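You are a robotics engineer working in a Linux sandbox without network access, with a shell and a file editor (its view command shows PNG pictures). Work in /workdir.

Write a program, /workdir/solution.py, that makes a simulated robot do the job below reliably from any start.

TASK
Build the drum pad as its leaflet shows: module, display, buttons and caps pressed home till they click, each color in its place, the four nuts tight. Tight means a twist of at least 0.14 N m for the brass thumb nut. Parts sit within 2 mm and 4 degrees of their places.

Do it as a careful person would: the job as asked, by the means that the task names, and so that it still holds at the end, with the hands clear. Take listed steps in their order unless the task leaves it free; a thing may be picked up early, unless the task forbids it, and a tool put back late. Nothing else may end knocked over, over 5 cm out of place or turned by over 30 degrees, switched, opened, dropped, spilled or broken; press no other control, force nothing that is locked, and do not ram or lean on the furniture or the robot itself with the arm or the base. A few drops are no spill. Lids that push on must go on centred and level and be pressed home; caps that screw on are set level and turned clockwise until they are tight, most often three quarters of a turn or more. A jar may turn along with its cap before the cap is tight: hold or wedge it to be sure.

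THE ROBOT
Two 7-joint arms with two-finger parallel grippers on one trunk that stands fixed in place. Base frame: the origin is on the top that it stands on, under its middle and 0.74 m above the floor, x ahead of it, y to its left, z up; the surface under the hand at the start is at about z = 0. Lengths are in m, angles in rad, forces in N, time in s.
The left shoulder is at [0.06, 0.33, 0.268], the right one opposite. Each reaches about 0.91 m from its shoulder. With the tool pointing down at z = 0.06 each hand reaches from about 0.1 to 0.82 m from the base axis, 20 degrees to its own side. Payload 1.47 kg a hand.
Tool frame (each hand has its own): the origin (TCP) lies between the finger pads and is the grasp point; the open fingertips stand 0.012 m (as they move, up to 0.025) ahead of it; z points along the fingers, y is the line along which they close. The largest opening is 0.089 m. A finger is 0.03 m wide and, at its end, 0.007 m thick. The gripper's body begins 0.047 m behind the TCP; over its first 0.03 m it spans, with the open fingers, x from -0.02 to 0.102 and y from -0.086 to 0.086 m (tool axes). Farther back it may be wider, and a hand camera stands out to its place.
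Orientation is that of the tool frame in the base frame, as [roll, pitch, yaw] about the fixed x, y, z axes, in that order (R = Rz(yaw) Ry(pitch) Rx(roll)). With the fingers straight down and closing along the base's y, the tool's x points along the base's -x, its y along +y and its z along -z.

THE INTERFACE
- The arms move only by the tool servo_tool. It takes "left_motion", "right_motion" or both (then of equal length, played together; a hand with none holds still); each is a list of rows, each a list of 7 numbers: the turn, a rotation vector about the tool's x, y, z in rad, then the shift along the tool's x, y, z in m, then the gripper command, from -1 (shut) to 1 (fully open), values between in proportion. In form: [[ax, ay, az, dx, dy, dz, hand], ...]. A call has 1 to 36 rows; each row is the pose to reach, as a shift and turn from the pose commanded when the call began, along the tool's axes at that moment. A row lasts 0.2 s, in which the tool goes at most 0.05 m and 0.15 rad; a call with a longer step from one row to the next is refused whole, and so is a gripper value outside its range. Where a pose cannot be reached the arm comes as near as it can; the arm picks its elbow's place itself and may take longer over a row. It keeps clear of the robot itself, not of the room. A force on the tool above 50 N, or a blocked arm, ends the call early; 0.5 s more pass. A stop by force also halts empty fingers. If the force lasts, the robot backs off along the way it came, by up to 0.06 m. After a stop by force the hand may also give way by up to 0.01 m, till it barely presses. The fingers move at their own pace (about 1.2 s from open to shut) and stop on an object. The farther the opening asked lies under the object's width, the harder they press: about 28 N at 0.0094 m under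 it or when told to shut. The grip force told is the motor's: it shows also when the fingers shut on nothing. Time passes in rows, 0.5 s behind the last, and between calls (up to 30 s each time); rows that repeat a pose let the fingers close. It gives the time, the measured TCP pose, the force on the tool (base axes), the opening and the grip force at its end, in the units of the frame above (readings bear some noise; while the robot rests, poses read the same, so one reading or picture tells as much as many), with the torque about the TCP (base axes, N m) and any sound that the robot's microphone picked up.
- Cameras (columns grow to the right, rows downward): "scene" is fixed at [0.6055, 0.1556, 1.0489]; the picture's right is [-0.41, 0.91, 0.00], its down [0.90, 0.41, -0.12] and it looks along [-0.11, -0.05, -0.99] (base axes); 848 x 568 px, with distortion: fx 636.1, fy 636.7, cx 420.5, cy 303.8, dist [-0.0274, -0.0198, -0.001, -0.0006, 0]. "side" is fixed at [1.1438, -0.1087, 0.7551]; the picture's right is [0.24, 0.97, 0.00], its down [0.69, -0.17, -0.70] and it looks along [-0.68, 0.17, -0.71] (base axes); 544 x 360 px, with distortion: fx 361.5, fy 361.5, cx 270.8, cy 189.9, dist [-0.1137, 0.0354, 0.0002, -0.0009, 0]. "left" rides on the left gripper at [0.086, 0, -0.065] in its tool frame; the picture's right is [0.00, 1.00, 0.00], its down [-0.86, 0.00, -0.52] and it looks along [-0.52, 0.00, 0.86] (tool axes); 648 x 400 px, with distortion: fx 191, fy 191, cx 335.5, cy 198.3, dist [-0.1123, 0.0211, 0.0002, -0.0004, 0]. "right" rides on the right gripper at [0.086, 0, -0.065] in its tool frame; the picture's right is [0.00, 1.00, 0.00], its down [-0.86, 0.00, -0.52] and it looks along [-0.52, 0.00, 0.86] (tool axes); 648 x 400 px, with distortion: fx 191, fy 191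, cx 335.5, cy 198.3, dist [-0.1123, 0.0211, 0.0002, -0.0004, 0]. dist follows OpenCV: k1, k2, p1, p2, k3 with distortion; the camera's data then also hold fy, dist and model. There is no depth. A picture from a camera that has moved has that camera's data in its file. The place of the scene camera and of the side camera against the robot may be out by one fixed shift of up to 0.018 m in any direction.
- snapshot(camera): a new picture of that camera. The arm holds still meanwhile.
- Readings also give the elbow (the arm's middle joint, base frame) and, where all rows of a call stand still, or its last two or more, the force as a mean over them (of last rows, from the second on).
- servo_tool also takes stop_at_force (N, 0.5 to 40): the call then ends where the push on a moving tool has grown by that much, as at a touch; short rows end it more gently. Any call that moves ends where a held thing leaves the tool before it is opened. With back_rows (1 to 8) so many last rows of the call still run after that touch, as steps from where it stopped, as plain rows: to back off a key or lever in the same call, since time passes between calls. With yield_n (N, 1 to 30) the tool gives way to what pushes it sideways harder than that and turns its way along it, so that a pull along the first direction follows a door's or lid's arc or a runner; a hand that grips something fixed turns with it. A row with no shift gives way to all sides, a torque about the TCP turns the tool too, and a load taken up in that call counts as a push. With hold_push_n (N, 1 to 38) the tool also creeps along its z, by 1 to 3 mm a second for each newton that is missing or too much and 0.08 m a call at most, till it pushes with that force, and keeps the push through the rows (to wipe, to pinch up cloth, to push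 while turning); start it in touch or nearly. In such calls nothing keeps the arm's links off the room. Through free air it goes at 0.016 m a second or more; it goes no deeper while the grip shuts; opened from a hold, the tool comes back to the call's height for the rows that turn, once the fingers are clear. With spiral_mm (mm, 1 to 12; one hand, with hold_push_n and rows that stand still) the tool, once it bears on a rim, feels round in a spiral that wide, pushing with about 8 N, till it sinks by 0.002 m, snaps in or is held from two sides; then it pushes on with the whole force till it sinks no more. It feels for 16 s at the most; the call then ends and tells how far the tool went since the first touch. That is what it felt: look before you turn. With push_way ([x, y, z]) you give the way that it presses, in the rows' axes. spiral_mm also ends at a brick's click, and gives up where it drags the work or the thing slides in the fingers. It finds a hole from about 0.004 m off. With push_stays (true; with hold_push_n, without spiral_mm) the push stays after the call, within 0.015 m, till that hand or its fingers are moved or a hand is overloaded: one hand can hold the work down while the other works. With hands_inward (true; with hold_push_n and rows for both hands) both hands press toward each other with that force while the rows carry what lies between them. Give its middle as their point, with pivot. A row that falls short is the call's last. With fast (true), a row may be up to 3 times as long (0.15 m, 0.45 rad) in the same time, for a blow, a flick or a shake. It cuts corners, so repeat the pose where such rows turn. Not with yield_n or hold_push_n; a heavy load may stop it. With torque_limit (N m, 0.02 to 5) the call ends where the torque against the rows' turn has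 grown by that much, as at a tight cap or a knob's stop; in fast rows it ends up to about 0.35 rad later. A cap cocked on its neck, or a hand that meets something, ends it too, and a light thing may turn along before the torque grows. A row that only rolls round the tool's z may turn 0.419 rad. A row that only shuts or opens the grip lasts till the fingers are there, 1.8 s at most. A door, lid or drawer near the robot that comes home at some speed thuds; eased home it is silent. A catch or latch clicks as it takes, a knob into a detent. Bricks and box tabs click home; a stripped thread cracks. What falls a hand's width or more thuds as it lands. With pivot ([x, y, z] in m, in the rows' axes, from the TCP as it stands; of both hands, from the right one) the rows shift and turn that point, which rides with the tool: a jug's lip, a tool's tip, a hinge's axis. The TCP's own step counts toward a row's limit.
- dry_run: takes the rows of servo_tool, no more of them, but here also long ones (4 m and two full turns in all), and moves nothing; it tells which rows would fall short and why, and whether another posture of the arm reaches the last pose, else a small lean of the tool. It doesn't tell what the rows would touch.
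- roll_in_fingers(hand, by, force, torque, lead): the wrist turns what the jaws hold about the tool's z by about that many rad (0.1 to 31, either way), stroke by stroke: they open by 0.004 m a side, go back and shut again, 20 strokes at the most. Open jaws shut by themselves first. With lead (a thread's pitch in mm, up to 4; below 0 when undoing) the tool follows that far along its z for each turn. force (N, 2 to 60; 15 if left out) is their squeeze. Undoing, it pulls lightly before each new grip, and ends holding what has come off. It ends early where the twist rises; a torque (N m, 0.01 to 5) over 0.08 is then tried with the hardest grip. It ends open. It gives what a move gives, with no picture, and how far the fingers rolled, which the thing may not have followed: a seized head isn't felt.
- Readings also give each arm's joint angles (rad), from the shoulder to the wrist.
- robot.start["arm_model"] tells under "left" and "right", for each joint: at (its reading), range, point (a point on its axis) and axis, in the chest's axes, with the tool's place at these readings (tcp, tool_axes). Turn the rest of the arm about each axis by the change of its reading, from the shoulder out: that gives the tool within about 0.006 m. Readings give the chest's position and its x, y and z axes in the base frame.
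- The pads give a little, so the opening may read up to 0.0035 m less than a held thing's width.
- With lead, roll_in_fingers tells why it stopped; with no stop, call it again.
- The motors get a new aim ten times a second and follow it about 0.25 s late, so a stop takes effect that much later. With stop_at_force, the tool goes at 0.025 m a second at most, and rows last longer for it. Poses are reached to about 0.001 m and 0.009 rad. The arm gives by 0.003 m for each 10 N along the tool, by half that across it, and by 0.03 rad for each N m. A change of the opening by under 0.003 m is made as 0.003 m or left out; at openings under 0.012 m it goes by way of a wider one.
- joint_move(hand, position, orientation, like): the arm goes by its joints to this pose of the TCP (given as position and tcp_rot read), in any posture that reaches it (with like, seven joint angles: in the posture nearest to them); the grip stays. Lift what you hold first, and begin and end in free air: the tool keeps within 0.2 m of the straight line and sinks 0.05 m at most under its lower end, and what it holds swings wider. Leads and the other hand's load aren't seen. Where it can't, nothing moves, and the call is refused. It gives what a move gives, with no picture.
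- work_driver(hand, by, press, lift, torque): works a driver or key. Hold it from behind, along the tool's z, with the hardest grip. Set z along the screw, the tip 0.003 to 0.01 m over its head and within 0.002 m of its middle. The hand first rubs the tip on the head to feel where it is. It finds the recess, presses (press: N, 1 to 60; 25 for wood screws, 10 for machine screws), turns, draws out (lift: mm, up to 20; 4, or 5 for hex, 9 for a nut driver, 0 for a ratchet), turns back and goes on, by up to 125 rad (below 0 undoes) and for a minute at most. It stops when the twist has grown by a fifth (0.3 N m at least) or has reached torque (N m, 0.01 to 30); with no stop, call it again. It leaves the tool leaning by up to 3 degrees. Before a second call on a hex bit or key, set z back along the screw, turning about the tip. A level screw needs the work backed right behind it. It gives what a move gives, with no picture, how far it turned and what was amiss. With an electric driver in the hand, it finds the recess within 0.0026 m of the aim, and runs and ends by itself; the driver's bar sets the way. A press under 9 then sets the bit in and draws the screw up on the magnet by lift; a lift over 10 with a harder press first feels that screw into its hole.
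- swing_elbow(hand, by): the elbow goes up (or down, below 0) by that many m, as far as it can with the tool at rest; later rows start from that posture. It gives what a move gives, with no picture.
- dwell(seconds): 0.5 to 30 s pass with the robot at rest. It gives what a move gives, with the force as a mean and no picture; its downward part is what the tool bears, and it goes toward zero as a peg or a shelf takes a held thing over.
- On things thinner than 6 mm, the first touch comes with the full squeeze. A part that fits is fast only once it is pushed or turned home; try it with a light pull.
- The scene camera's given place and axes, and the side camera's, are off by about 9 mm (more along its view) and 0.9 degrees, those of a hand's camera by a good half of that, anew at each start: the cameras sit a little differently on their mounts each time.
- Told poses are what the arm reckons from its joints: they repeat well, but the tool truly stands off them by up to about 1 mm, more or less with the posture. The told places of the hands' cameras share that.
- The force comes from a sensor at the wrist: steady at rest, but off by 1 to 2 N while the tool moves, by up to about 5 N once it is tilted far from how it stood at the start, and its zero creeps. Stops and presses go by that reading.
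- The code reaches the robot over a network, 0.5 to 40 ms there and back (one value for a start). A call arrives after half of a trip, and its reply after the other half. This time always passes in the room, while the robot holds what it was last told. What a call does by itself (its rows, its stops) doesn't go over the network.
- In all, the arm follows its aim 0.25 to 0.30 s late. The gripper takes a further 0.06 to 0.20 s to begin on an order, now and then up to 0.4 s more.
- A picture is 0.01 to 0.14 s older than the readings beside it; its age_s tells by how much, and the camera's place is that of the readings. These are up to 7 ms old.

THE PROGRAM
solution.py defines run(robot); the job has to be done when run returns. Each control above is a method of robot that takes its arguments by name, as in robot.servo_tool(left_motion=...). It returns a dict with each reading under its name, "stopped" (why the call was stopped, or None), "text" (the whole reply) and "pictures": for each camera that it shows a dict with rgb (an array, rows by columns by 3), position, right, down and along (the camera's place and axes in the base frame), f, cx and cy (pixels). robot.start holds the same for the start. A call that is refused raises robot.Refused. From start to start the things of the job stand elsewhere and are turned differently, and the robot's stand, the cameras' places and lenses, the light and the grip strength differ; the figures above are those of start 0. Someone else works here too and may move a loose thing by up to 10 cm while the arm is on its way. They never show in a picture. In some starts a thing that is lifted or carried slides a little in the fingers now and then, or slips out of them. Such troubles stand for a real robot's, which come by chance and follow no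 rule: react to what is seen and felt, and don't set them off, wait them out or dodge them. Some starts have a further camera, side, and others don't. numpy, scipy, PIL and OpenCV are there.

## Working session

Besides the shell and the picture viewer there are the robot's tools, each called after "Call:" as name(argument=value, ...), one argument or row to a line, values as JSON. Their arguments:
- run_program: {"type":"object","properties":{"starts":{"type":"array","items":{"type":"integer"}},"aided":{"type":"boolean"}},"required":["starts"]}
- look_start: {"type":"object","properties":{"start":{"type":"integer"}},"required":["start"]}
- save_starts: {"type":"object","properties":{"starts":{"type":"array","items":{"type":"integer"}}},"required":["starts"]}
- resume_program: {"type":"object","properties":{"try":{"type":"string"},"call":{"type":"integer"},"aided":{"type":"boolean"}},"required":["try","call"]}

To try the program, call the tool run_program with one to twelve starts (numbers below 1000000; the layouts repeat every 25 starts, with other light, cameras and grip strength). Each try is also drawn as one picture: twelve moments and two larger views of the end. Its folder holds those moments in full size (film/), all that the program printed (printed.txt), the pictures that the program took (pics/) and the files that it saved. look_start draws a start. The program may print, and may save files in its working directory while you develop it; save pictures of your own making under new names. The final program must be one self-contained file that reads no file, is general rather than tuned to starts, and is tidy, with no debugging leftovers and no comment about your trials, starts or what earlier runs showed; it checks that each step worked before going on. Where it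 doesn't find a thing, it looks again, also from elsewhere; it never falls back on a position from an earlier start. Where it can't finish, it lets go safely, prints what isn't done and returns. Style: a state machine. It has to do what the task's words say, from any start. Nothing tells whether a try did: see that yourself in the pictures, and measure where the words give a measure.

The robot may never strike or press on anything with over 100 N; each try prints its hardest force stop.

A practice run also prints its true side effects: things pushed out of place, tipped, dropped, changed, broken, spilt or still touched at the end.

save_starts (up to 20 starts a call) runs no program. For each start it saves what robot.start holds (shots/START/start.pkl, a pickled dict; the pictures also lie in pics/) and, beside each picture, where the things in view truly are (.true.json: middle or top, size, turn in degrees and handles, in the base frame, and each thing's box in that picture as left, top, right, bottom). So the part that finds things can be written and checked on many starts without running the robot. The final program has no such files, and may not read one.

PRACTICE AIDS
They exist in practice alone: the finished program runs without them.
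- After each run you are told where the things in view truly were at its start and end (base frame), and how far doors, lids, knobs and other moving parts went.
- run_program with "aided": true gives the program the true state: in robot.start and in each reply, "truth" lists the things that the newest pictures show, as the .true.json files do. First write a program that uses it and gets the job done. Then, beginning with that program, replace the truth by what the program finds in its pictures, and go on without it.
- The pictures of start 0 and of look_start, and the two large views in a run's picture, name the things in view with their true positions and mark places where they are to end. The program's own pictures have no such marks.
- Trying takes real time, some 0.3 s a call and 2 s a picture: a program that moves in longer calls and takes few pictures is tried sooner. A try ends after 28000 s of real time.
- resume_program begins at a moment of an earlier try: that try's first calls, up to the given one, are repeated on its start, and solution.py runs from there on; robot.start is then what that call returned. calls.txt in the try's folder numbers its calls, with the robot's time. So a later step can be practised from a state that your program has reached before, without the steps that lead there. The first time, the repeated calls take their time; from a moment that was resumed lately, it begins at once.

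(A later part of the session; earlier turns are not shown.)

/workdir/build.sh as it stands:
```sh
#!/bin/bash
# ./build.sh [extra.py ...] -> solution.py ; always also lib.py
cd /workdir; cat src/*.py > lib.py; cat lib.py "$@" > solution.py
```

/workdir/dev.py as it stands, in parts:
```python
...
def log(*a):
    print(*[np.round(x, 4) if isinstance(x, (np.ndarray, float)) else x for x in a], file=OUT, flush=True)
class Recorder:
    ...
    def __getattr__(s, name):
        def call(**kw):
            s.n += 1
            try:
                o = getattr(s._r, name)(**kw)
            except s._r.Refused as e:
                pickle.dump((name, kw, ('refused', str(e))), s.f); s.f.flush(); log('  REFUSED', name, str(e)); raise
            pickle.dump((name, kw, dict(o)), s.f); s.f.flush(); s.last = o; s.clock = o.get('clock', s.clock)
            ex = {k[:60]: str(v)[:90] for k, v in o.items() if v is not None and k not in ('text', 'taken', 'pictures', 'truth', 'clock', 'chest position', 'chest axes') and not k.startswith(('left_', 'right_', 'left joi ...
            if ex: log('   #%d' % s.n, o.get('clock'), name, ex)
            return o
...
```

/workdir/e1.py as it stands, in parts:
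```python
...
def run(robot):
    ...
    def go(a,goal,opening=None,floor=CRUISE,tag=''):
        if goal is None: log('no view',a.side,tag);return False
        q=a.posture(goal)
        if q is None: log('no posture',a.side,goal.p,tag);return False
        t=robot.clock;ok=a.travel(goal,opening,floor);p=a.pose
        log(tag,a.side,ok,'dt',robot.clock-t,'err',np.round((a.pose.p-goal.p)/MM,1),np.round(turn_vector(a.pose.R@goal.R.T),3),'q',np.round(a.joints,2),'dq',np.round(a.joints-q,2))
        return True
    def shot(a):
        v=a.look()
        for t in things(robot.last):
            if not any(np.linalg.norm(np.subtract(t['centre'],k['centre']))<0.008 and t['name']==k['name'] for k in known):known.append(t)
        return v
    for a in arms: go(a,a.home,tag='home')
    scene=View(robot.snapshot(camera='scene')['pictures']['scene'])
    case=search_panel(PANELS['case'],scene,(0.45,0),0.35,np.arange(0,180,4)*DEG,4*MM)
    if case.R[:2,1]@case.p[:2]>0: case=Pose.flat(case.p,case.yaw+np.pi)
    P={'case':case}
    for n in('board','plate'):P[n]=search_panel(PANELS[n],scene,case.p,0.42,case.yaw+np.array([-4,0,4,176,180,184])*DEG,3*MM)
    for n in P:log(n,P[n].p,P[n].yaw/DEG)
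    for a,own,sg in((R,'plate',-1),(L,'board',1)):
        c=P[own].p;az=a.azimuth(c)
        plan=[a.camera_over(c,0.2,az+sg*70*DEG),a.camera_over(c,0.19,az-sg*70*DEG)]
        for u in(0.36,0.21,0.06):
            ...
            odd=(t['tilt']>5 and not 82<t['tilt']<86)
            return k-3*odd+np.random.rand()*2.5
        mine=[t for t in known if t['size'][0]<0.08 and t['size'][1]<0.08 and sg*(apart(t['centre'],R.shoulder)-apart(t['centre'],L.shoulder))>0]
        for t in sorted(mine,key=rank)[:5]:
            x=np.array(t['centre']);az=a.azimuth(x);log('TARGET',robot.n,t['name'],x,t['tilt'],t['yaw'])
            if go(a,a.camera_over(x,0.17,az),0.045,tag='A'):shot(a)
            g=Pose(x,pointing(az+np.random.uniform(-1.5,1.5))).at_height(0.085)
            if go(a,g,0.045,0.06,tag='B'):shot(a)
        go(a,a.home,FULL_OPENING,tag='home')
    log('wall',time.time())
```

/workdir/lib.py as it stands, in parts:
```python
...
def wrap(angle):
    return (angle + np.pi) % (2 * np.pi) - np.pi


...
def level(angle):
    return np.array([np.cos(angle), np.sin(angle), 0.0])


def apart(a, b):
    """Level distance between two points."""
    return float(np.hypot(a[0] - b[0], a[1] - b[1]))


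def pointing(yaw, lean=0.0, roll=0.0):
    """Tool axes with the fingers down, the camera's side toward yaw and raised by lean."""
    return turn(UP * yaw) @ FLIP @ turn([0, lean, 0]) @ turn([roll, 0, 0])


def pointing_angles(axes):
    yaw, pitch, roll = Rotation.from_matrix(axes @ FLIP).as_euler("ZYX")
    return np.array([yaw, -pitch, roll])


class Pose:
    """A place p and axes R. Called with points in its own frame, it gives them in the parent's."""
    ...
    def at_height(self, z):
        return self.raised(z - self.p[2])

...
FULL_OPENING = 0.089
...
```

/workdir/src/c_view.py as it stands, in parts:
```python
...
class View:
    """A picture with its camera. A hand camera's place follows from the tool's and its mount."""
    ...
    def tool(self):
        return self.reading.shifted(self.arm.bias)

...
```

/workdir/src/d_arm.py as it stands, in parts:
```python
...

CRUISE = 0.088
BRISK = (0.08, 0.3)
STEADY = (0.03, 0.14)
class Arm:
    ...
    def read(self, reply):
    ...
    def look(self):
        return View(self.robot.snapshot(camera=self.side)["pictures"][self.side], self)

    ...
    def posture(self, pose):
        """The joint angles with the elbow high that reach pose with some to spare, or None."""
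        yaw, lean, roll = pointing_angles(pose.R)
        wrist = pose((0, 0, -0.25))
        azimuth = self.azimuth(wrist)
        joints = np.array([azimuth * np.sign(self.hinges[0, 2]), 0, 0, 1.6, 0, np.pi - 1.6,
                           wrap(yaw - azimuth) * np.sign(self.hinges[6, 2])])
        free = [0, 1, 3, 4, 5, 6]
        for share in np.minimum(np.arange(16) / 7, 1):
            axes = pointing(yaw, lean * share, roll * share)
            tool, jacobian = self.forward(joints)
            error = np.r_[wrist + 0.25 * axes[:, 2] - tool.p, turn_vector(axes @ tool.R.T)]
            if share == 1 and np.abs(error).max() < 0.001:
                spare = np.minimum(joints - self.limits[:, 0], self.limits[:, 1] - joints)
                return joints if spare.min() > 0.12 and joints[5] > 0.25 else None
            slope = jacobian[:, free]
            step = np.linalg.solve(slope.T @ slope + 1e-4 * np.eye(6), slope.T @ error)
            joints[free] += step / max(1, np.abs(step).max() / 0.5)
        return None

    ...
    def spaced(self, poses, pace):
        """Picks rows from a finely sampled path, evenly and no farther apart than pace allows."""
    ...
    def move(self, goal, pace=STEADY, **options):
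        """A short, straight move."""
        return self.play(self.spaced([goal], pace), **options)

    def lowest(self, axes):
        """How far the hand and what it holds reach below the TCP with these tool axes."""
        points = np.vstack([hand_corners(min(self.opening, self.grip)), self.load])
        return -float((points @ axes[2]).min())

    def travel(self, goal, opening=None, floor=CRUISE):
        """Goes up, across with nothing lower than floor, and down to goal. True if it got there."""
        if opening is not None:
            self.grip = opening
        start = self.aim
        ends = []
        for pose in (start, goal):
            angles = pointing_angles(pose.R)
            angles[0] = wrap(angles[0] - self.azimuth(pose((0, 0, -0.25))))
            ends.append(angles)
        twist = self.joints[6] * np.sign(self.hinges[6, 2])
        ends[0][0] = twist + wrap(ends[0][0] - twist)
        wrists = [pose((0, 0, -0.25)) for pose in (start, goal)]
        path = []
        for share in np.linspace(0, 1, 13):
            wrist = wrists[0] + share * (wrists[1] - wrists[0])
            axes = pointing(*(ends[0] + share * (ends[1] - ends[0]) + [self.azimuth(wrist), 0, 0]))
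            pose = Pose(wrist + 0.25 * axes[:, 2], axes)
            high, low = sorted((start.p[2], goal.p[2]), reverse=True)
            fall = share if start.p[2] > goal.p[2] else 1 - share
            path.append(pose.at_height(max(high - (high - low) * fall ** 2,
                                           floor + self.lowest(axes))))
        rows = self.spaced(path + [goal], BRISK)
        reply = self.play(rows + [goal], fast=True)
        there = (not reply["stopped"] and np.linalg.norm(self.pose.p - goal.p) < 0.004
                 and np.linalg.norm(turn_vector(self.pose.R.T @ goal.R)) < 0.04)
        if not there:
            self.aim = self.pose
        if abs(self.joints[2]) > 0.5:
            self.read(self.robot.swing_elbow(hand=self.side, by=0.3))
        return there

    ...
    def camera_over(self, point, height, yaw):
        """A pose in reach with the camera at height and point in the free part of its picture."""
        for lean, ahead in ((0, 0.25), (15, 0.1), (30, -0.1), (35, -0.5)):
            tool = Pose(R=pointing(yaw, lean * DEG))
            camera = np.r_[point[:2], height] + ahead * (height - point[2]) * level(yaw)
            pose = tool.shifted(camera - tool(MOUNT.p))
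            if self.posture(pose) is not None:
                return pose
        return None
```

```bash
cd /workdir; python - <<'EOF'
s=open('src/d_arm.py').read()
i=s.index("        start = self.aim\n");j=s.index("        rows = self.spaced(path + [goal], BRISK)")
s=s[:i]+'''        start = self.aim
        ends = np.array([self.polar(pose) for pose in (start, goal)])
        twist = self.joints[6] * np.sign(self.hinges[6, 2])
        ends[0, 2] = twist + wrap(ends[0, 2] - twist)
        high, low = sorted((start.p[2], goal.p[2]), reverse=True)
        path = []
        for share in np.linspace(0, 1, 13):
            radius, azimuth, yaw, lean, roll = ends[0] + share * (ends[1] - ends[0])
            axes = pointing(azimuth + yaw, lean, roll)
            pose = Pose(self.shoulder + radius * level(azimuth) - axes @ WRIST, axes)
            fall = share if start.p[2] > goal.p[2] else 1 - share
            path.append(pose.at_height(max(high - (high - low) * fall ** 2,
                                           floor + self.lowest(axes))))
'''+s[j:]
s=s.replace('''    def travel(self''','''    def polar(self, pose):
        """The wrist's radius and azimuth about the shoulder, and the tool's angles from there."""
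        azimuth = self.azimuth(pose(WRIST))
        yaw, lean, roll = pointing_angles(pose.R)
        return apart(pose(WRIST), self.shoulder), azimuth, wrap(yaw - azimuth), lean, roll

    def travel(self''')
s=s.replace("pose((0, 0, -0.25))","pose(WRIST)").replace("wrist + 0.25 * axes[:, 2] - tool.p","wrist - axes @ WRIST - tool.p").replace("CRUISE = 0.088\n","WRIST = np.array([0, 0, -0.25])\nCRUISE = 0.088\n")
s=s.replace('''        if abs(self.joints[2]) > 0.5:
            self.read(self.robot.swing_elbow(hand=self.side, by=0.3))
''','''        if abs(self.joints[2] * np.sin(self.joints[1])) > 0.45:
            self.read(self.robot.swing_elbow(hand=self.side, by=0.3))
''')
s=s.replace('''            if self.posture(pose) is not None:
                return pose''','''            joints = self.posture(pose)
            if joints is not None and -0.9 < joints[1] < 0.75:
                return pose''')
s=s.replace("(35, -0.5)):","(35, -0.5), (0, 0.7)):")
open('src/d_arm.py','w').write(s)
s=open('dev.py').read()
s=s.replace("'left joints', 'right joints'))","'left joints', 'right joints', 'hardest', 'stops so'))")
open('dev.py','w').write(s)
s=open('e1.py').read()
s=s.replace("    scene=View(robot.snapshot(camera='scene')['pictures']['scene'])\n","    scene=View(robot.snapshot(camera='scene')['pictures']['scene']);L.look();R.look()\n")
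s=s.replace("        go(a,a.home,FULL_OPENING,tag='home')\n","""        for az in((-0.1,0.2,0.5) if a is R else (-0.55,)):
            g=Pose(a.shoulder+0.58*level(az),pointing(az)).at_height(0.10);a.travel(g,FULL_OPENING)
            for r in np.arange(0.59,0.735,0.01):
                o=a.move(Pose(a.shoulder+r*level(az),pointing(az)).at_height(0.10))
                hit='leant' in o['text'] or o['stopped']
                if hit or r>0.725:log('PROBE',a.side,az,round(r,2),bool(hit),a.joints);break
            a.move(g)
        go(a,a.home,FULL_OPENING,tag='home')
""")
open('e1.py','w').write(s)
EOF
./build.sh dev.py e1.py
```

```text
(no output)
```

Call:
run_program(
  starts=[25,27,34,37,29,36,38,48,35,30,31,47],
  aided=true,
)

```text
start 25: the program ran to its end; ended at 139 s after 137 calls; force stops 0; side effects: none; picture: runs/014_start25/film.png
truly, at the start (base frame, m): encoder board middle [0.193, 0.158, 0.045], turned 135.0 degrees; face plate middle [0.619, -0.244, 0.025], turned 135.0 degrees; controller module middle [0.569, 0.014, 0.016], turned -129.0 degrees; round display middle [0.578, -0.081, 0.019], turned -94.0 degrees; brass thumb nut middle [0.575, 0.09, 0.016], turned 166.0 degrees; brass thumb nut middle [0.673, -0.135, 0.016], turned 174.0 degrees; brass thumb nut middle [0.722, -0.038, 0.009], turned 141.0 degrees; brass thumb nut middle [0.351, 0.115, 0.016], turned 29.0 degrees; arcade button middle [0.294, 0.271, 0.023], turned 53.0 degrees; arcade button middle [0.34, 0.346, 0.018], turned 27.0 degrees; arcade button middle [0.223, 0.315, 0.028], turned 135.0 degrees; arcade button middle [0.376, 0.277, 0.023], turned 177.0 degrees; arcade button middle [0.269, 0.361, 0.028], turned 135.0 degrees; arcade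 button middle [0.415, 0.186, 0.023], turned -24.0 degrees; arcade button middle [0.336, 0.17, 0.023], turned -62.0 degrees; arcade button middle [0.478, 0.154, 0.023], turned -94.0 degrees
truly, at the end (base frame, m): encoder board middle [0.193, 0.158, 0.045], turned 135.0 degrees; face plate middle [0.619, -0.244, 0.025], turned 135.0 degrees; controller module middle [0.569, 0.014, 0.016], turned -129.0 degrees; round display middle [0.578, -0.081, 0.019], turned -94.0 degrees; brass thumb nut middle [0.575, 0.09, 0.016], turned 166.0 degrees; brass thumb nut middle [0.673, -0.135, 0.016], turned 174.0 degrees; brass thumb nut middle [0.722, -0.038, 0.009], turned 141.0 degrees; brass thumb nut middle [0.351, 0.115, 0.016], turned 29.0 degrees; arcade button middle [0.294, 0.271, 0.023], turned 53.0 degrees; arcade button middle [0.34, 0.346, 0.018], turned 27.0 degrees; arcade button middle [0.223, 0.315, 0.028], turned 135.0 degrees; arcade button middle [0.376, 0.277, 0.023], turned 177.0 degrees; arcade button middle [0.269, 0.361, 0.028], turned 135.0 degrees; arcade button middle [0.415, 0.186, 0.023], turned -24.0 degrees; arcade button middle [0.336, 0.17, 0.023], turned -62.0 degrees; arcade button middle [0.478, 0.154, 0.023], turned -94.0 degrees

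start 27: the program ran to its end; ended at 126 s after 131 calls; force stops 0; side effects: none; picture: runs/014_start27/film.png
truly, at the start (base frame, m): encoder board middle [0.193, 0.087, 0.045], turned 135.0 degrees; face plate middle [0.619, -0.314, 0.025], turned 135.0 degrees; controller module middle [0.528, -0.209, 0.016], turned -133.0 degrees; round display middle [0.663, -0.045, 0.015], turned 73.0 degrees; brass thumb nut middle [0.65, -0.143, 0.016], turned 131.0 degrees; brass thumb nut middle [0.612, -0.103, 0.016], turned -19.0 degrees; brass thumb nut middle [0.454, 0.065, 0.016], turned -151.0 degrees; brass thumb nut middle [0.484, 0.168, 0.007], turned -117.0 degrees; arcade button middle [0.315, 0.107, 0.022], turned 84.0 degrees; arcade button middle [0.311, 0.248, 0.028], turned 135.0 degrees; arcade button middle [0.223, 0.244, 0.028], turned 135.0 degrees; arcade button middle [0.603, -0.013, 0.022], turned 70.0 degrees; arcade button middle [0.269, 0.29, 0.028], turned 135.0 degrees; arcade button middle [0.286, 0.201, 0.023], turned 24.0 degrees; arcade button middle [0.34, 0.046, 0.022], turned -78.0 degrees; arcade button middle [0.372, 0.183, 0.023], turned 179.0 degrees
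truly, at the end (base frame, m): encoder board middle [0.193, 0.087, 0.045], turned 135.0 degrees; face plate middle [0.619, -0.314, 0.025], turned 135.0 degrees; controller module middle [0.528, -0.209, 0.016], turned -133.0 degrees; round display middle [0.663, -0.045, 0.015], turned 73.0 degrees; brass thumb nut middle [0.65, -0.143, 0.016], turned 131.0 degrees; brass thumb nut middle [0.612, -0.103, 0.016], turned -19.0 degrees; brass thumb nut middle [0.454, 0.065, 0.016], turned -151.0 degrees; brass thumb nut middle [0.484, 0.168, 0.007], turned -117.0 degrees; arcade button middle [0.315, 0.107, 0.022], turned 84.0 degrees; arcade button middle [0.311, 0.248, 0.028], turned 135.0 degrees; arcade button middle [0.223, 0.244, 0.028], turned 135.0 degrees; arcade button middle [0.603, -0.013, 0.022], turned 70.0 degrees; arcade button middle [0.269, 0.29, 0.028], turned 135.0 degrees; arcade button middle [0.286, 0.201, 0.023], turned 24.0 degrees; arcade button middle [0.34, 0.046, 0.022], turned -78.0 degrees; arcade button middle [0.372, 0.183, 0.023], turned 179.0 degrees

start 34: the program ran to its end; ended at 131 s after 129 calls; force stops 0; side effects: none; picture: runs/014_start34/film.png
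truly, at the start (base frame, m): encoder board middle [0.193, 0.158, 0.045], turned 135.0 degrees; face plate middle [0.619, -0.244, 0.025], turned 135.0 degrees; controller module middle [0.664, -0.019, 0.016], turned -138.0 degrees; round display middle [0.435, 0.196, 0.019], turned -59.0 degrees; brass thumb nut middle [0.657, -0.107, 0.016], turned 8.0 degrees; brass thumb nut middle [0.721, -0.073, 0.016], turned 46.0 degrees; brass thumb nut middle [0.517, 0.113, 0.016], turned 135.0 degrees; brass thumb nut middle [0.322, 0.089, 0.016], turned -149.0 degrees; arcade button middle [0.307, 0.23, 0.028], turned 135.0 degrees; arcade button middle [0.337, 0.371, 0.013], turned 60.0 degrees; arcade button middle [0.223, 0.315, 0.028], turned 135.0 degrees; arcade button middle [0.346, 0.12, 0.023], turned -76.0 degrees; arcade button middle [0.288, 0.366, 0.022], turned -23.0 degrees; arcade button middle [0.378, 0.253, 0.023], turned -18.0 degrees; arcade button middle [0.339, 0.183, 0.023], turned -41.0 degrees; arcade button middle [0.387, 0.157, 0.023], turned -10.0 degrees
truly, at the end (base frame, m): encoder board middle [0.193, 0.158, 0.045], turned 135.0 degrees; face plate middle [0.619, -0.244, 0.025], turned 135.0 degrees; controller module middle [0.664, -0.019, 0.016], turned -138.0 degrees; round display middle [0.435, 0.196, 0.019], turned -59.0 degrees; brass thumb nut middle [0.657, -0.107, 0.016], turned 8.0 degrees; brass thumb nut middle [0.721, -0.073, 0.016], turned 46.0 degrees; brass thumb nut middle [0.517, 0.113, 0.016], turned 135.0 degrees; brass thumb nut middle [0.322, 0.089, 0.016], turned -149.0 degrees; arcade button middle [0.307, 0.23, 0.028], turned 135.0 degrees; arcade button middle [0.337, 0.371, 0.013], turned 60.0 degrees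; arcade button middle [0.223, 0.315, 0.028], turned 135.0 degrees; arcade button middle [0.346, 0.12, 0.023], turned -76.0 degrees; arcade button middle [0.288, 0.366, 0.022], turned -23.0 degrees; arcade button middle [0.378, 0.253, 0.023], turned -18.0 degrees; arcade button middle [0.339, 0.183, 0.023], turned -41.0 degrees; arcade button middle [0.387, 0.157, 0.023], turned -10.0 degrees

start 37: the program ran to its end; ended at 127 s after 136 calls; force stops 0; side effects: none; picture: runs/014_start37/film.png
truly, at the start (base frame, m): encoder board middle [0.193, 0.087, 0.045], turned 135.0 degrees; face plate middle [0.619, -0.315, 0.025], turned 135.0 degrees; controller module middle [0.672, -0.053, 0.012], turned 146.0 degrees; round display middle [0.463, 0.108, 0.019], turned 95.0 degrees; brass thumb nut middle [0.646, -0.158, 0.016], turned 156.0 degrees; brass thumb nut middle [0.614, -0.115, 0.016], turned -134.0 degrees; brass thumb nut middle [0.543, 0.07, 0.01], turned -180.0 degrees; brass thumb nut middle [0.521, -0.035, 0.016], turned 96.0 degrees; arcade button middle [0.497, 0.001, 0.022], turned -16.0 degrees; arcade button middle [0.365, 0.227, 0.023], turned 52.0 degrees; arcade button middle [0.238, 0.288, 0.023], turned 136.0 degrees; arcade button middle [0.291, 0.135, 0.023], turned -56.0 degrees; arcade button middle [0.309, 0.314, 0.017], turned 42.0 degrees; arcade button middle [0.33, 0.052, 0.023], turned 180.0 degrees; arcade button middle [0.439, 0.175, 0.018], turned 60.0 degrees; arcade button middle [0.586, -0.027, 0.023], turned -107.0 degrees
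truly, at the end (base frame, m): encoder board middle [0.193, 0.087, 0.045], turned 135.0 degrees; face plate middle [0.619, -0.315, 0.025], turned 135.0 degrees; controller module middle [0.672, -0.053, 0.012], turned 146.0 degrees; round display middle [0.463, 0.108, 0.019], turned 95.0 degrees; brass thumb nut middle [0.646, -0.158, 0.016], turned 156.0 degrees; brass thumb nut middle [0.614, -0.115, 0.016], turned -134.0 degrees; brass thumb nut middle [0.543, 0.07, 0.01], turned -180.0 degrees; brass thumb nut middle [0.521, -0.035, 0.016], turned 96.0 degrees; arcade button middle [0.497, 0.001, 0.022], turned -16.0 degrees; arcade button middle [0.365, 0.227, 0.023], turned 52.0 degrees; arcade button middle [0.238, 0.288, 0.023], turned 136.0 degrees; arcade button middle [0.291, 0.135, 0.023], turned -56.0 degrees; arcade button middle [0.309, 0.314, 0.017], turned 42.0 degrees; arcade button middle [0.33, 0.052, 0.023], turned 180.0 degrees; arcade button middle [0.439, 0.175, 0.018], turned 60.0 degrees; arcade button middle [0.586, -0.027, 0.023], turned -107.0 degrees

start 29: the program ran to its end; ended at 142 s after 142 calls; force stops 0; side effects: none; picture: runs/014_start29/film.png
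truly, at the start (base frame, m): encoder board middle [0.448, 0.175, 0.045], turned 90.0 degrees; face plate middle [0.465, -0.41, 0.025], turned 90.0 degrees; controller module middle [0.63, -0.24, 0.016], turned 90.0 degrees; round display middle [0.608, -0.034, 0.019], turned -113.0 degrees; brass thumb nut middle [0.687, -0.311, 0.009], turned -86.0 degrees; brass thumb nut middle [0.574, -0.313, 0.016], turned -100.0 degrees; brass thumb nut middle [0.604, -0.141, 0.016], turned 74.0 degrees; brass thumb nut middle [0.588, -0.253, 0.016], turned -168.0 degrees; arcade button middle [0.553, 0.077, 0.023], turned 59.0 degrees; arcade button middle [0.667, 0.152, 0.022], turned 41.0 degrees; arcade button middle [0.555, 0.273, 0.023], turned 22.0 degrees; arcade button middle [0.634, 0.064, 0.023], turned -72.0 degrees; arcade button middle [0.645, 0.265, 0.028], turned 90.0 degrees; arcade button middle [0.547, 0.179, 0.023], turned 145.0 degrees; arcade button middle [0.67, -0.033, 0.022], turned 50.0 degrees; arcade button middle [0.611, 0.117, 0.023], turned -81.0 degrees
truly, at the end (base frame, m): encoder board middle [0.448, 0.175, 0.045], turned 90.0 degrees; face plate middle [0.465, -0.41, 0.025], turned 90.0 degrees; controller module middle [0.63, -0.24, 0.016], turned 90.0 degrees; round display middle [0.608, -0.034, 0.019], turned -113.0 degrees; brass thumb nut middle [0.687, -0.311, 0.009], turned -86.0 degrees; brass thumb nut middle [0.574, -0.313, 0.016], turned -100.0 degrees; brass thumb nut middle [0.604, -0.141, 0.016], turned 74.0 degrees; brass thumb nut middle [0.588, -0.253, 0.016], turned -168.0 degrees; arcade button middle [0.553, 0.077, 0.023], turned 59.0 degrees; arcade button middle [0.667, 0.152, 0.022], turned 41.0 degrees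; arcade button middle [0.555, 0.273, 0.023], turned 22.0 degrees; arcade button middle [0.634, 0.064, 0.023], turned -72.0 degrees; arcade button middle [0.645, 0.265, 0.028], turned 90.0 degrees; arcade button middle [0.547, 0.179, 0.023], turned 145.0 degrees; arcade button middle [0.67, -0.033, 0.022], turned 50.0 degrees; arcade button middle [0.611, 0.117, 0.023], turned -81.0 degrees

start 36: the program ran to its end; ended at 129 s after 135 calls; force stops 0; side effects: none; picture: runs/014_start36/film.png
truly, at the start (base frame, m): encoder board middle [0.448, 0.175, 0.045], turned 90.0 degrees; face plate middle [0.465, -0.41, 0.025], turned 90.0 degrees; controller module middle [0.624, -0.378, 0.016], turned -73.0 degrees; round display middle [0.655, -0.086, 0.019], turned 23.0 degrees; brass thumb nut middle [0.62, -0.01, 0.016], turned 5.0 degrees; brass thumb nut middle [0.598, -0.099, 0.016], turned -72.0 degrees; brass thumb nut middle [0.528, 0.029, 0.016], turned 14.0 degrees; brass thumb nut middle [0.67, 0.027, 0.016], turned 68.0 degrees; arcade button middle [0.569, 0.154, 0.022], turned 176.0 degrees; arcade button middle [0.645, 0.205, 0.028], turned 90.0 degrees; arcade button middle [0.58, 0.265, 0.028], turned 90.0 degrees; arcade button middle [0.622, 0.059, 0.022], turned 10.0 degrees; arcade button middle [0.651, 0.26, 0.023], turned 93.0 degrees; arcade button middle [0.56, 0.21, 0.023], turned 129.0 degrees; arcade button middle [0.552, 0.072, 0.023], turned 71.0 degrees; arcade button middle [0.657, 0.106, 0.023], turned -97.0 degrees
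truly, at the end (base frame, m): encoder board middle [0.448, 0.175, 0.045], turned 90.0 degrees; face plate middle [0.465, -0.41, 0.025], turned 90.0 degrees; controller module middle [0.624, -0.378, 0.016], turned -73.0 degrees; round display middle [0.655, -0.086, 0.019], turned 23.0 degrees; brass thumb nut middle [0.62, -0.01, 0.016], turned 5.0 degrees; brass thumb nut middle [0.598, -0.099, 0.016], turned -72.0 degrees; brass thumb nut middle [0.528, 0.029, 0.016], turned 14.0 degrees; brass thumb nut middle [0.67, 0.027, 0.016], turned 68.0 degrees; arcade button middle [0.569, 0.154, 0.022], turned 176.0 degrees; arcade button middle [0.645, 0.205, 0.028], turned 90.0 degrees; arcade button middle [0.58, 0.265, 0.028], turned 90.0 degrees; arcade button middle [0.622, 0.059, 0.022], turned 10.0 degrees; arcade button middle [0.651, 0.26, 0.023], turned 93.0 degrees; arcade button middle [0.56, 0.21, 0.023], turned 129.0 degrees; arcade button middle [0.552, 0.072, 0.023], turned 71.0 degrees; arcade button middle [0.657, 0.106, 0.023], turned -97.0 degrees

start 38: the program ran to its end; ended at 128 s after 135 calls; force stops 0; side effects: none; picture: runs/014_start38/film.png
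truly, at the start (base frame, m): encoder board middle [0.448, 0.075, 0.045], turned 90.0 degrees; face plate middle [0.465, -0.51, 0.025], turned 90.0 degrees; controller module middle [0.597, -0.295, 0.016], turned 89.0 degrees; round display middle [0.601, -0.095, 0.019], turned -43.0 degrees; brass thumb nut middle [0.554, -0.361, 0.016], turned -81.0 degrees; brass thumb nut middle [0.496, -0.374, 0.016], turned 96.0 degrees; brass thumb nut middle [0.606, -0.233, 0.016], turned 14.0 degrees; brass thumb nut middle [0.659, -0.345, 0.016], turned -79.0 degrees; arcade button middle [0.462, -0.063, 0.022], turned -153.0 degrees; arcade button middle [0.662, -0.19, 0.022], turned 152.0 degrees; arcade button middle [0.58, 0.165, 0.028], turned 90.0 degrees; arcade button middle [0.645, -0.015, 0.028], turned 90.0 degrees; arcade button middle [0.627, 0.18, 0.023], turned 91.0 degrees; arcade button middle [0.58, 0.105, 0.028], turned 90.0 degrees; arcade button middle [0.563, 0.019, 0.023], turned -127.0 degrees; arcade button middle [0.651, -0.074, 0.023], turned -153.0 degrees
truly, at the end (base frame, m): encoder board middle [0.448, 0.075, 0.045], turned 90.0 degrees; face plate middle [0.465, -0.51, 0.025], turned 90.0 degrees; controller module middle [0.597, -0.295, 0.016], turned 89.0 degrees; round display middle [0.601, -0.095, 0.019], turned -43.0 degrees; brass thumb nut middle [0.554, -0.361, 0.016], turned -81.0 degrees; brass thumb nut middle [0.496, -0.374, 0.016], turned 96.0 degrees; brass thumb nut middle [0.606, -0.233, 0.016], turned 14.0 degrees; brass thumb nut middle [0.659, -0.345, 0.016], turned -79.0 degrees; arcade button middle [0.462, -0.063, 0.022], turned -153.0 degrees; arcade button middle [0.662, -0.19, 0.022], turned 152.0 degrees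; arcade button middle [0.58, 0.165, 0.028], turned 90.0 degrees; arcade button middle [0.645, -0.015, 0.028], turned 90.0 degrees; arcade button middle [0.627, 0.18, 0.023], turned 91.0 degrees; arcade button middle [0.58, 0.105, 0.028], turned 90.0 degrees; arcade button middle [0.563, 0.019, 0.023], turned -127.0 degrees; arcade button middle [0.651, -0.074, 0.023], turned -153.0 degrees

start 48: the program ran to its end; ended at 122 s after 129 calls; force stops 0; side effects: none; picture: runs/014_start48/film.png
truly, at the start (base frame, m): encoder board middle [0.448, 0.175, 0.045], turned 90.0 degrees; face plate middle [0.465, -0.41, 0.025], turned 90.0 degrees; controller module middle [0.669, -0.273, 0.016], turned -75.0 degrees; round display middle [0.665, 0.032, 0.019], turned -111.0 degrees; brass thumb nut middle [0.562, -0.27, 0.016], turned -128.0 degrees; brass thumb nut middle [0.589, -0.401, 0.016], turned -17.0 degrees; brass thumb nut middle [0.541, 0.14, 0.016], turned 173.0 degrees; brass thumb nut middle [0.646, 0.158, 0.016], turned -3.0 degrees; arcade button middle [0.562, 0.204, 0.022], turned -166.0 degrees; arcade button middle [0.597, 0.008, 0.022], turned -128.0 degrees; arcade button middle [0.56, 0.258, 0.022], turned 66.0 degrees; arcade button middle [0.546, 0.033, 0.023], turned 162.0 degrees; arcade button middle [0.664, 0.273, 0.022], turned 3.0 degrees; arcade button middle [0.614, 0.102, 0.023], turned 168.0 degrees; arcade button middle [0.548, 0.095, 0.023], turned 129.0 degrees; arcade button middle [0.672, 0.091, 0.021], turned -70.0 degrees
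truly, at the end (base frame, m): encoder board middle [0.448, 0.175, 0.045], turned 90.0 degrees; face plate middle [0.465, -0.41, 0.025], turned 90.0 degrees; controller module middle [0.669, -0.273, 0.016], turned -75.0 degrees; round display middle [0.665, 0.032, 0.019], turned -111.0 degrees; brass thumb nut middle [0.562, -0.27, 0.016], turned -128.0 degrees; brass thumb nut middle [0.589, -0.401, 0.016], turned -17.0 degrees; brass thumb nut middle [0.541, 0.14, 0.016], turned 173.0 degrees; brass thumb nut middle [0.646, 0.158, 0.016], turned -3.0 degrees; arcade button middle [0.562, 0.204, 0.022], turned -166.0 degrees; arcade button middle [0.597, 0.008, 0.022], turned -128.0 degrees; arcade button middle [0.56, 0.258, 0.022], turned 66.0 degrees; arcade button middle [0.546, 0.033, 0.023], turned 162.0 degrees; arcade button middle [0.664, 0.273, 0.022], turned 3.0 degrees; arcade button middle [0.614, 0.102, 0.023], turned 168.0 degrees; arcade button middle [0.548, 0.095, 0.023], turned 129.0 degrees; arcade button middle [0.672, 0.091, 0.021], turned -70.0 degrees

start 35: the program ran to its end; ended at 123 s after 132 calls; force stops 0; side effects: none; picture: runs/014_start35/film.png
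truly, at the start (base frame, m): encoder board middle [0.448, 0.275, 0.045], turned 90.0 degrees; face plate middle [0.465, -0.31, 0.025], turned 90.0 degrees; controller module middle [0.682, -0.142, 0.014], turned -158.0 degrees; round display middle [0.481, -0.153, 0.019], turned 131.0 degrees; brass thumb nut middle [0.666, -0.185, 0.016], turned -76.0 degrees; brass thumb nut middle [0.592, -0.225, 0.016], turned -169.0 degrees; brass thumb nut middle [0.603, -0.005, 0.016], turned 141.0 degrees; brass thumb nut middle [0.614, 0.093, 0.016], turned 175.0 degrees; arcade button middle [0.577, 0.207, 0.022], turned 37.0 degrees; arcade button middle [0.645, 0.305, 0.028], turned 90.0 degrees; arcade button middle [0.58, 0.365, 0.028], turned 90.0 degrees; arcade button middle [0.555, 0.137, 0.023], turned 31.0 degrees; arcade button middle [0.645, 0.365, 0.028], turned 90.0 degrees; arcade button middle [0.58, 0.305, 0.028], turned 90.0 degrees; arcade button middle [0.641, 0.159, 0.023], turned -104.0 degrees; arcade button middle [0.657, 0.063, 0.023], turned -128.0 degrees
truly, at the end (base frame, m): encoder board middle [0.448, 0.275, 0.045], turned 90.0 degrees; face plate middle [0.465, -0.31, 0.025], turned 90.0 degrees; controller module middle [0.682, -0.142, 0.014], turned -158.0 degrees; round display middle [0.481, -0.153, 0.019], turned 131.0 degrees; brass thumb nut middle [0.666, -0.185, 0.016], turned -76.0 degrees; brass thumb nut middle [0.592, -0.225, 0.016], turned -169.0 degrees; brass thumb nut middle [0.603, -0.005, 0.016], turned 141.0 degrees; brass thumb nut middle [0.614, 0.093, 0.016], turned 175.0 degrees; arcade button middle [0.577, 0.207, 0.022], turned 37.0 degrees; arcade button middle [0.645, 0.305, 0.028], turned 90.0 degrees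; arcade button middle [0.58, 0.365, 0.028], turned 90.0 degrees; arcade button middle [0.555, 0.137, 0.023], turned 31.0 degrees; arcade button middle [0.645, 0.365, 0.028], turned 90.0 degrees; arcade button middle [0.58, 0.305, 0.028], turned 90.0 degrees; arcade button middle [0.641, 0.159, 0.023], turned -104.0 degrees; arcade button middle [0.657, 0.063, 0.023], turned -128.0 degrees

start 30: the program ran to its end; ended at 135 s after 144 calls; force stops 0; side effects: none; picture: runs/014_start30/film.png
truly, at the start (base frame, m): encoder board middle [0.448, 0.175, 0.045], turned 90.0 degrees; face plate middle [0.465, -0.41, 0.025], turned 90.0 degrees; controller module middle [0.615, -0.26, 0.016], turned -70.0 degrees; round display middle [0.623, 0.136, 0.019], turned -66.0 degrees; brass thumb nut middle [0.667, -0.22, 0.016], turned 114.0 degrees; brass thumb nut middle [0.594, -0.154, 0.016], turned -66.0 degrees; brass thumb nut middle [0.549, 0.027, 0.016], turned 137.0 degrees; brass thumb nut middle [0.619, -0.077, 0.016], turned 37.0 degrees; arcade button middle [0.636, 0.072, 0.022], turned -34.0 degrees; arcade button middle [0.617, -0.034, 0.022], turned -51.0 degrees; arcade button middle [0.58, 0.265, 0.028], turned 90.0 degrees; arcade button middle [0.477, 0.049, 0.023], turned 16.0 degrees; arcade button middle [0.658, 0.267, 0.023], turned 160.0 degrees; arcade button middle [0.614, 0.195, 0.023], turned -40.0 degrees; arcade button middle [0.556, 0.076, 0.023], turned -166.0 degrees; arcade button middle [0.686, -0.018, 0.017], turned 28.0 degrees
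truly, at the end (base frame, m): encoder board middle [0.448, 0.175, 0.045], turned 90.0 degrees; face plate middle [0.465, -0.41, 0.025], turned 90.0 degrees; controller module middle [0.615, -0.26, 0.016], turned -70.0 degrees; round display middle [0.623, 0.136, 0.019], turned -66.0 degrees; brass thumb nut middle [0.667, -0.22, 0.016], turned 114.0 degrees; brass thumb nut middle [0.594, -0.154, 0.016], turned -66.0 degrees; brass thumb nut middle [0.549, 0.027, 0.016], turned 137.0 degrees; brass thumb nut middle [0.619, -0.077, 0.016], turned 37.0 degrees; arcade button middle [0.636, 0.072, 0.022], turned -34.0 degrees; arcade button middle [0.617, -0.034, 0.022], turned -51.0 degrees; arcade button middle [0.58, 0.265, 0.028], turned 90.0 degrees; arcade button middle [0.477, 0.049, 0.023], turned 16.0 degrees; arcade button middle [0.658, 0.267, 0.023], turned 160.0 degrees; arcade button middle [0.614, 0.195, 0.023], turned -40.0 degrees; arcade button middle [0.556, 0.076, 0.023], turned -166.0 degrees; arcade button middle [0.686, -0.018, 0.017], turned 28.0 degrees

start 31: the program ran to its end; ended at 126 s after 137 calls; force stops 0; side effects: none; picture: runs/014_start31/film.png
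truly, at the start (base frame, m): encoder board middle [0.448, 0.175, 0.045], turned 90.0 degrees; face plate middle [0.465, -0.41, 0.025], turned 90.0 degrees; controller module middle [0.633, 0.036, 0.016], turned -33.0 degrees; round display middle [0.548, -0.264, 0.019], turned -26.0 degrees; brass thumb nut middle [0.618, -0.25, 0.016], turned -4.0 degrees; brass thumb nut middle [0.626, -0.091, 0.016], turned -23.0 degrees; brass thumb nut middle [0.491, 0.035, 0.016], turned -94.0 degrees; brass thumb nut middle [0.591, -0.174, 0.016], turned 10.0 degrees; arcade button middle [0.542, 0.038, 0.023], turned -84.0 degrees; arcade button middle [0.63, 0.202, 0.023], turned -77.0 degrees; arcade button middle [0.58, 0.265, 0.028], turned 90.0 degrees; arcade button middle [0.652, 0.098, 0.023], turned -7.0 degrees; arcade button middle [0.645, 0.265, 0.028], turned 90.0 degrees; arcade button middle [0.606, -0.023, 0.023], turned 111.0 degrees; arcade button middle [0.567, 0.164, 0.023], turned 82.0 degrees; arcade button middle [0.645, 0.145, 0.028], turned 90.0 degrees
truly, at the end (base frame, m): encoder board middle [0.448, 0.175, 0.045], turned 90.0 degrees; face plate middle [0.465, -0.41, 0.025], turned 90.0 degrees; controller module middle [0.633, 0.036, 0.016], turned -33.0 degrees; round display middle [0.548, -0.264, 0.019], turned -26.0 degrees; brass thumb nut middle [0.618, -0.25, 0.016], turned -4.0 degrees; brass thumb nut middle [0.626, -0.091, 0.016], turned -23.0 degrees; brass thumb nut middle [0.491, 0.035, 0.016], turned -94.0 degrees; brass thumb nut middle [0.591, -0.174, 0.016], turned 10.0 degrees; arcade button middle [0.542, 0.038, 0.023], turned -84.0 degrees; arcade button middle [0.63, 0.202, 0.023], turned -77.0 degrees; arcade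 button middle [0.58, 0.265, 0.028], turned 90.0 degrees; arcade button middle [0.652, 0.098, 0.023], turned -7.0 degrees; arcade button middle [0.645, 0.265, 0.028], turned 90.0 degrees; arcade button middle [0.606, -0.023, 0.023], turned 111.0 degrees; arcade button middle [0.567, 0.164, 0.023], turned 82.0 degrees; arcade button middle [0.645, 0.145, 0.028], turned 90.0 degrees

start 47: the program ran to its end; ended at 130 s after 137 calls; force stops 0; side effects: none; picture: runs/014_start47/film.png
truly, at the start (base frame, m): encoder board middle [0.448, 0.175, 0.045], turned 90.0 degrees; face plate middle [0.465, -0.41, 0.025], turned 90.0 degrees; controller module middle [0.611, -0.273, 0.016], turned 103.0 degrees; round display middle [0.674, 0.013, 0.019], turned -153.0 degrees; brass thumb nut middle [0.646, -0.409, 0.016], turned 78.0 degrees; brass thumb nut middle [0.686, -0.233, 0.009], turned 99.0 degrees; brass thumb nut middle [0.525, -0.252, 0.016], turned -111.0 degrees; brass thumb nut middle [0.654, -0.301, 0.016], turned 72.0 degrees; arcade button middle [0.592, 0.069, 0.023], turned -179.0 degrees; arcade button middle [0.645, 0.205, 0.028], turned 90.0 degrees; arcade button middle [0.565, 0.268, 0.023], turned -78.0 degrees; arcade button middle [0.48, 0.041, 0.023], turned 64.0 degrees; arcade button middle [0.671, 0.247, 0.023], turned -91.0 degrees; arcade button middle [0.58, 0.205, 0.028], turned 90.0 degrees; arcade button middle [0.535, 0.032, 0.023], turned 72.0 degrees; arcade button middle [0.645, 0.145, 0.028], turned 90.0 degrees
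truly, at the end (base frame, m): encoder board middle [0.448, 0.175, 0.045], turned 90.0 degrees; face plate middle [0.465, -0.41, 0.025], turned 90.0 degrees; controller module middle [0.611, -0.273, 0.016], turned 103.0 degrees; round display middle [0.674, 0.013, 0.019], turned -153.0 degrees; brass thumb nut middle [0.646, -0.409, 0.016], turned 78.0 degrees; brass thumb nut middle [0.686, -0.233, 0.009], turned 99.0 degrees; brass thumb nut middle [0.525, -0.252, 0.016], turned -111.0 degrees; brass thumb nut middle [0.654, -0.301, 0.016], turned 72.0 degrees; arcade button middle [0.591, 0.071, 0.022], turned 121.0 degrees; arcade button middle [0.645, 0.205, 0.028], turned 90.0 degrees; arcade button middle [0.562, 0.268, 0.022], turned -138.0 degrees; arcade button middle [0.477, 0.043, 0.023], turned 129.0 degrees; arcade button middle [0.668, 0.247, 0.023], turned -156.0 degrees; arcade button middle [0.58, 0.205, 0.028], turned 90.0 degrees; arcade button middle [0.532, 0.033, 0.023], turned 137.0 degrees; arcade button middle [0.645, 0.145, 0.028], turned 90.0 degrees
```

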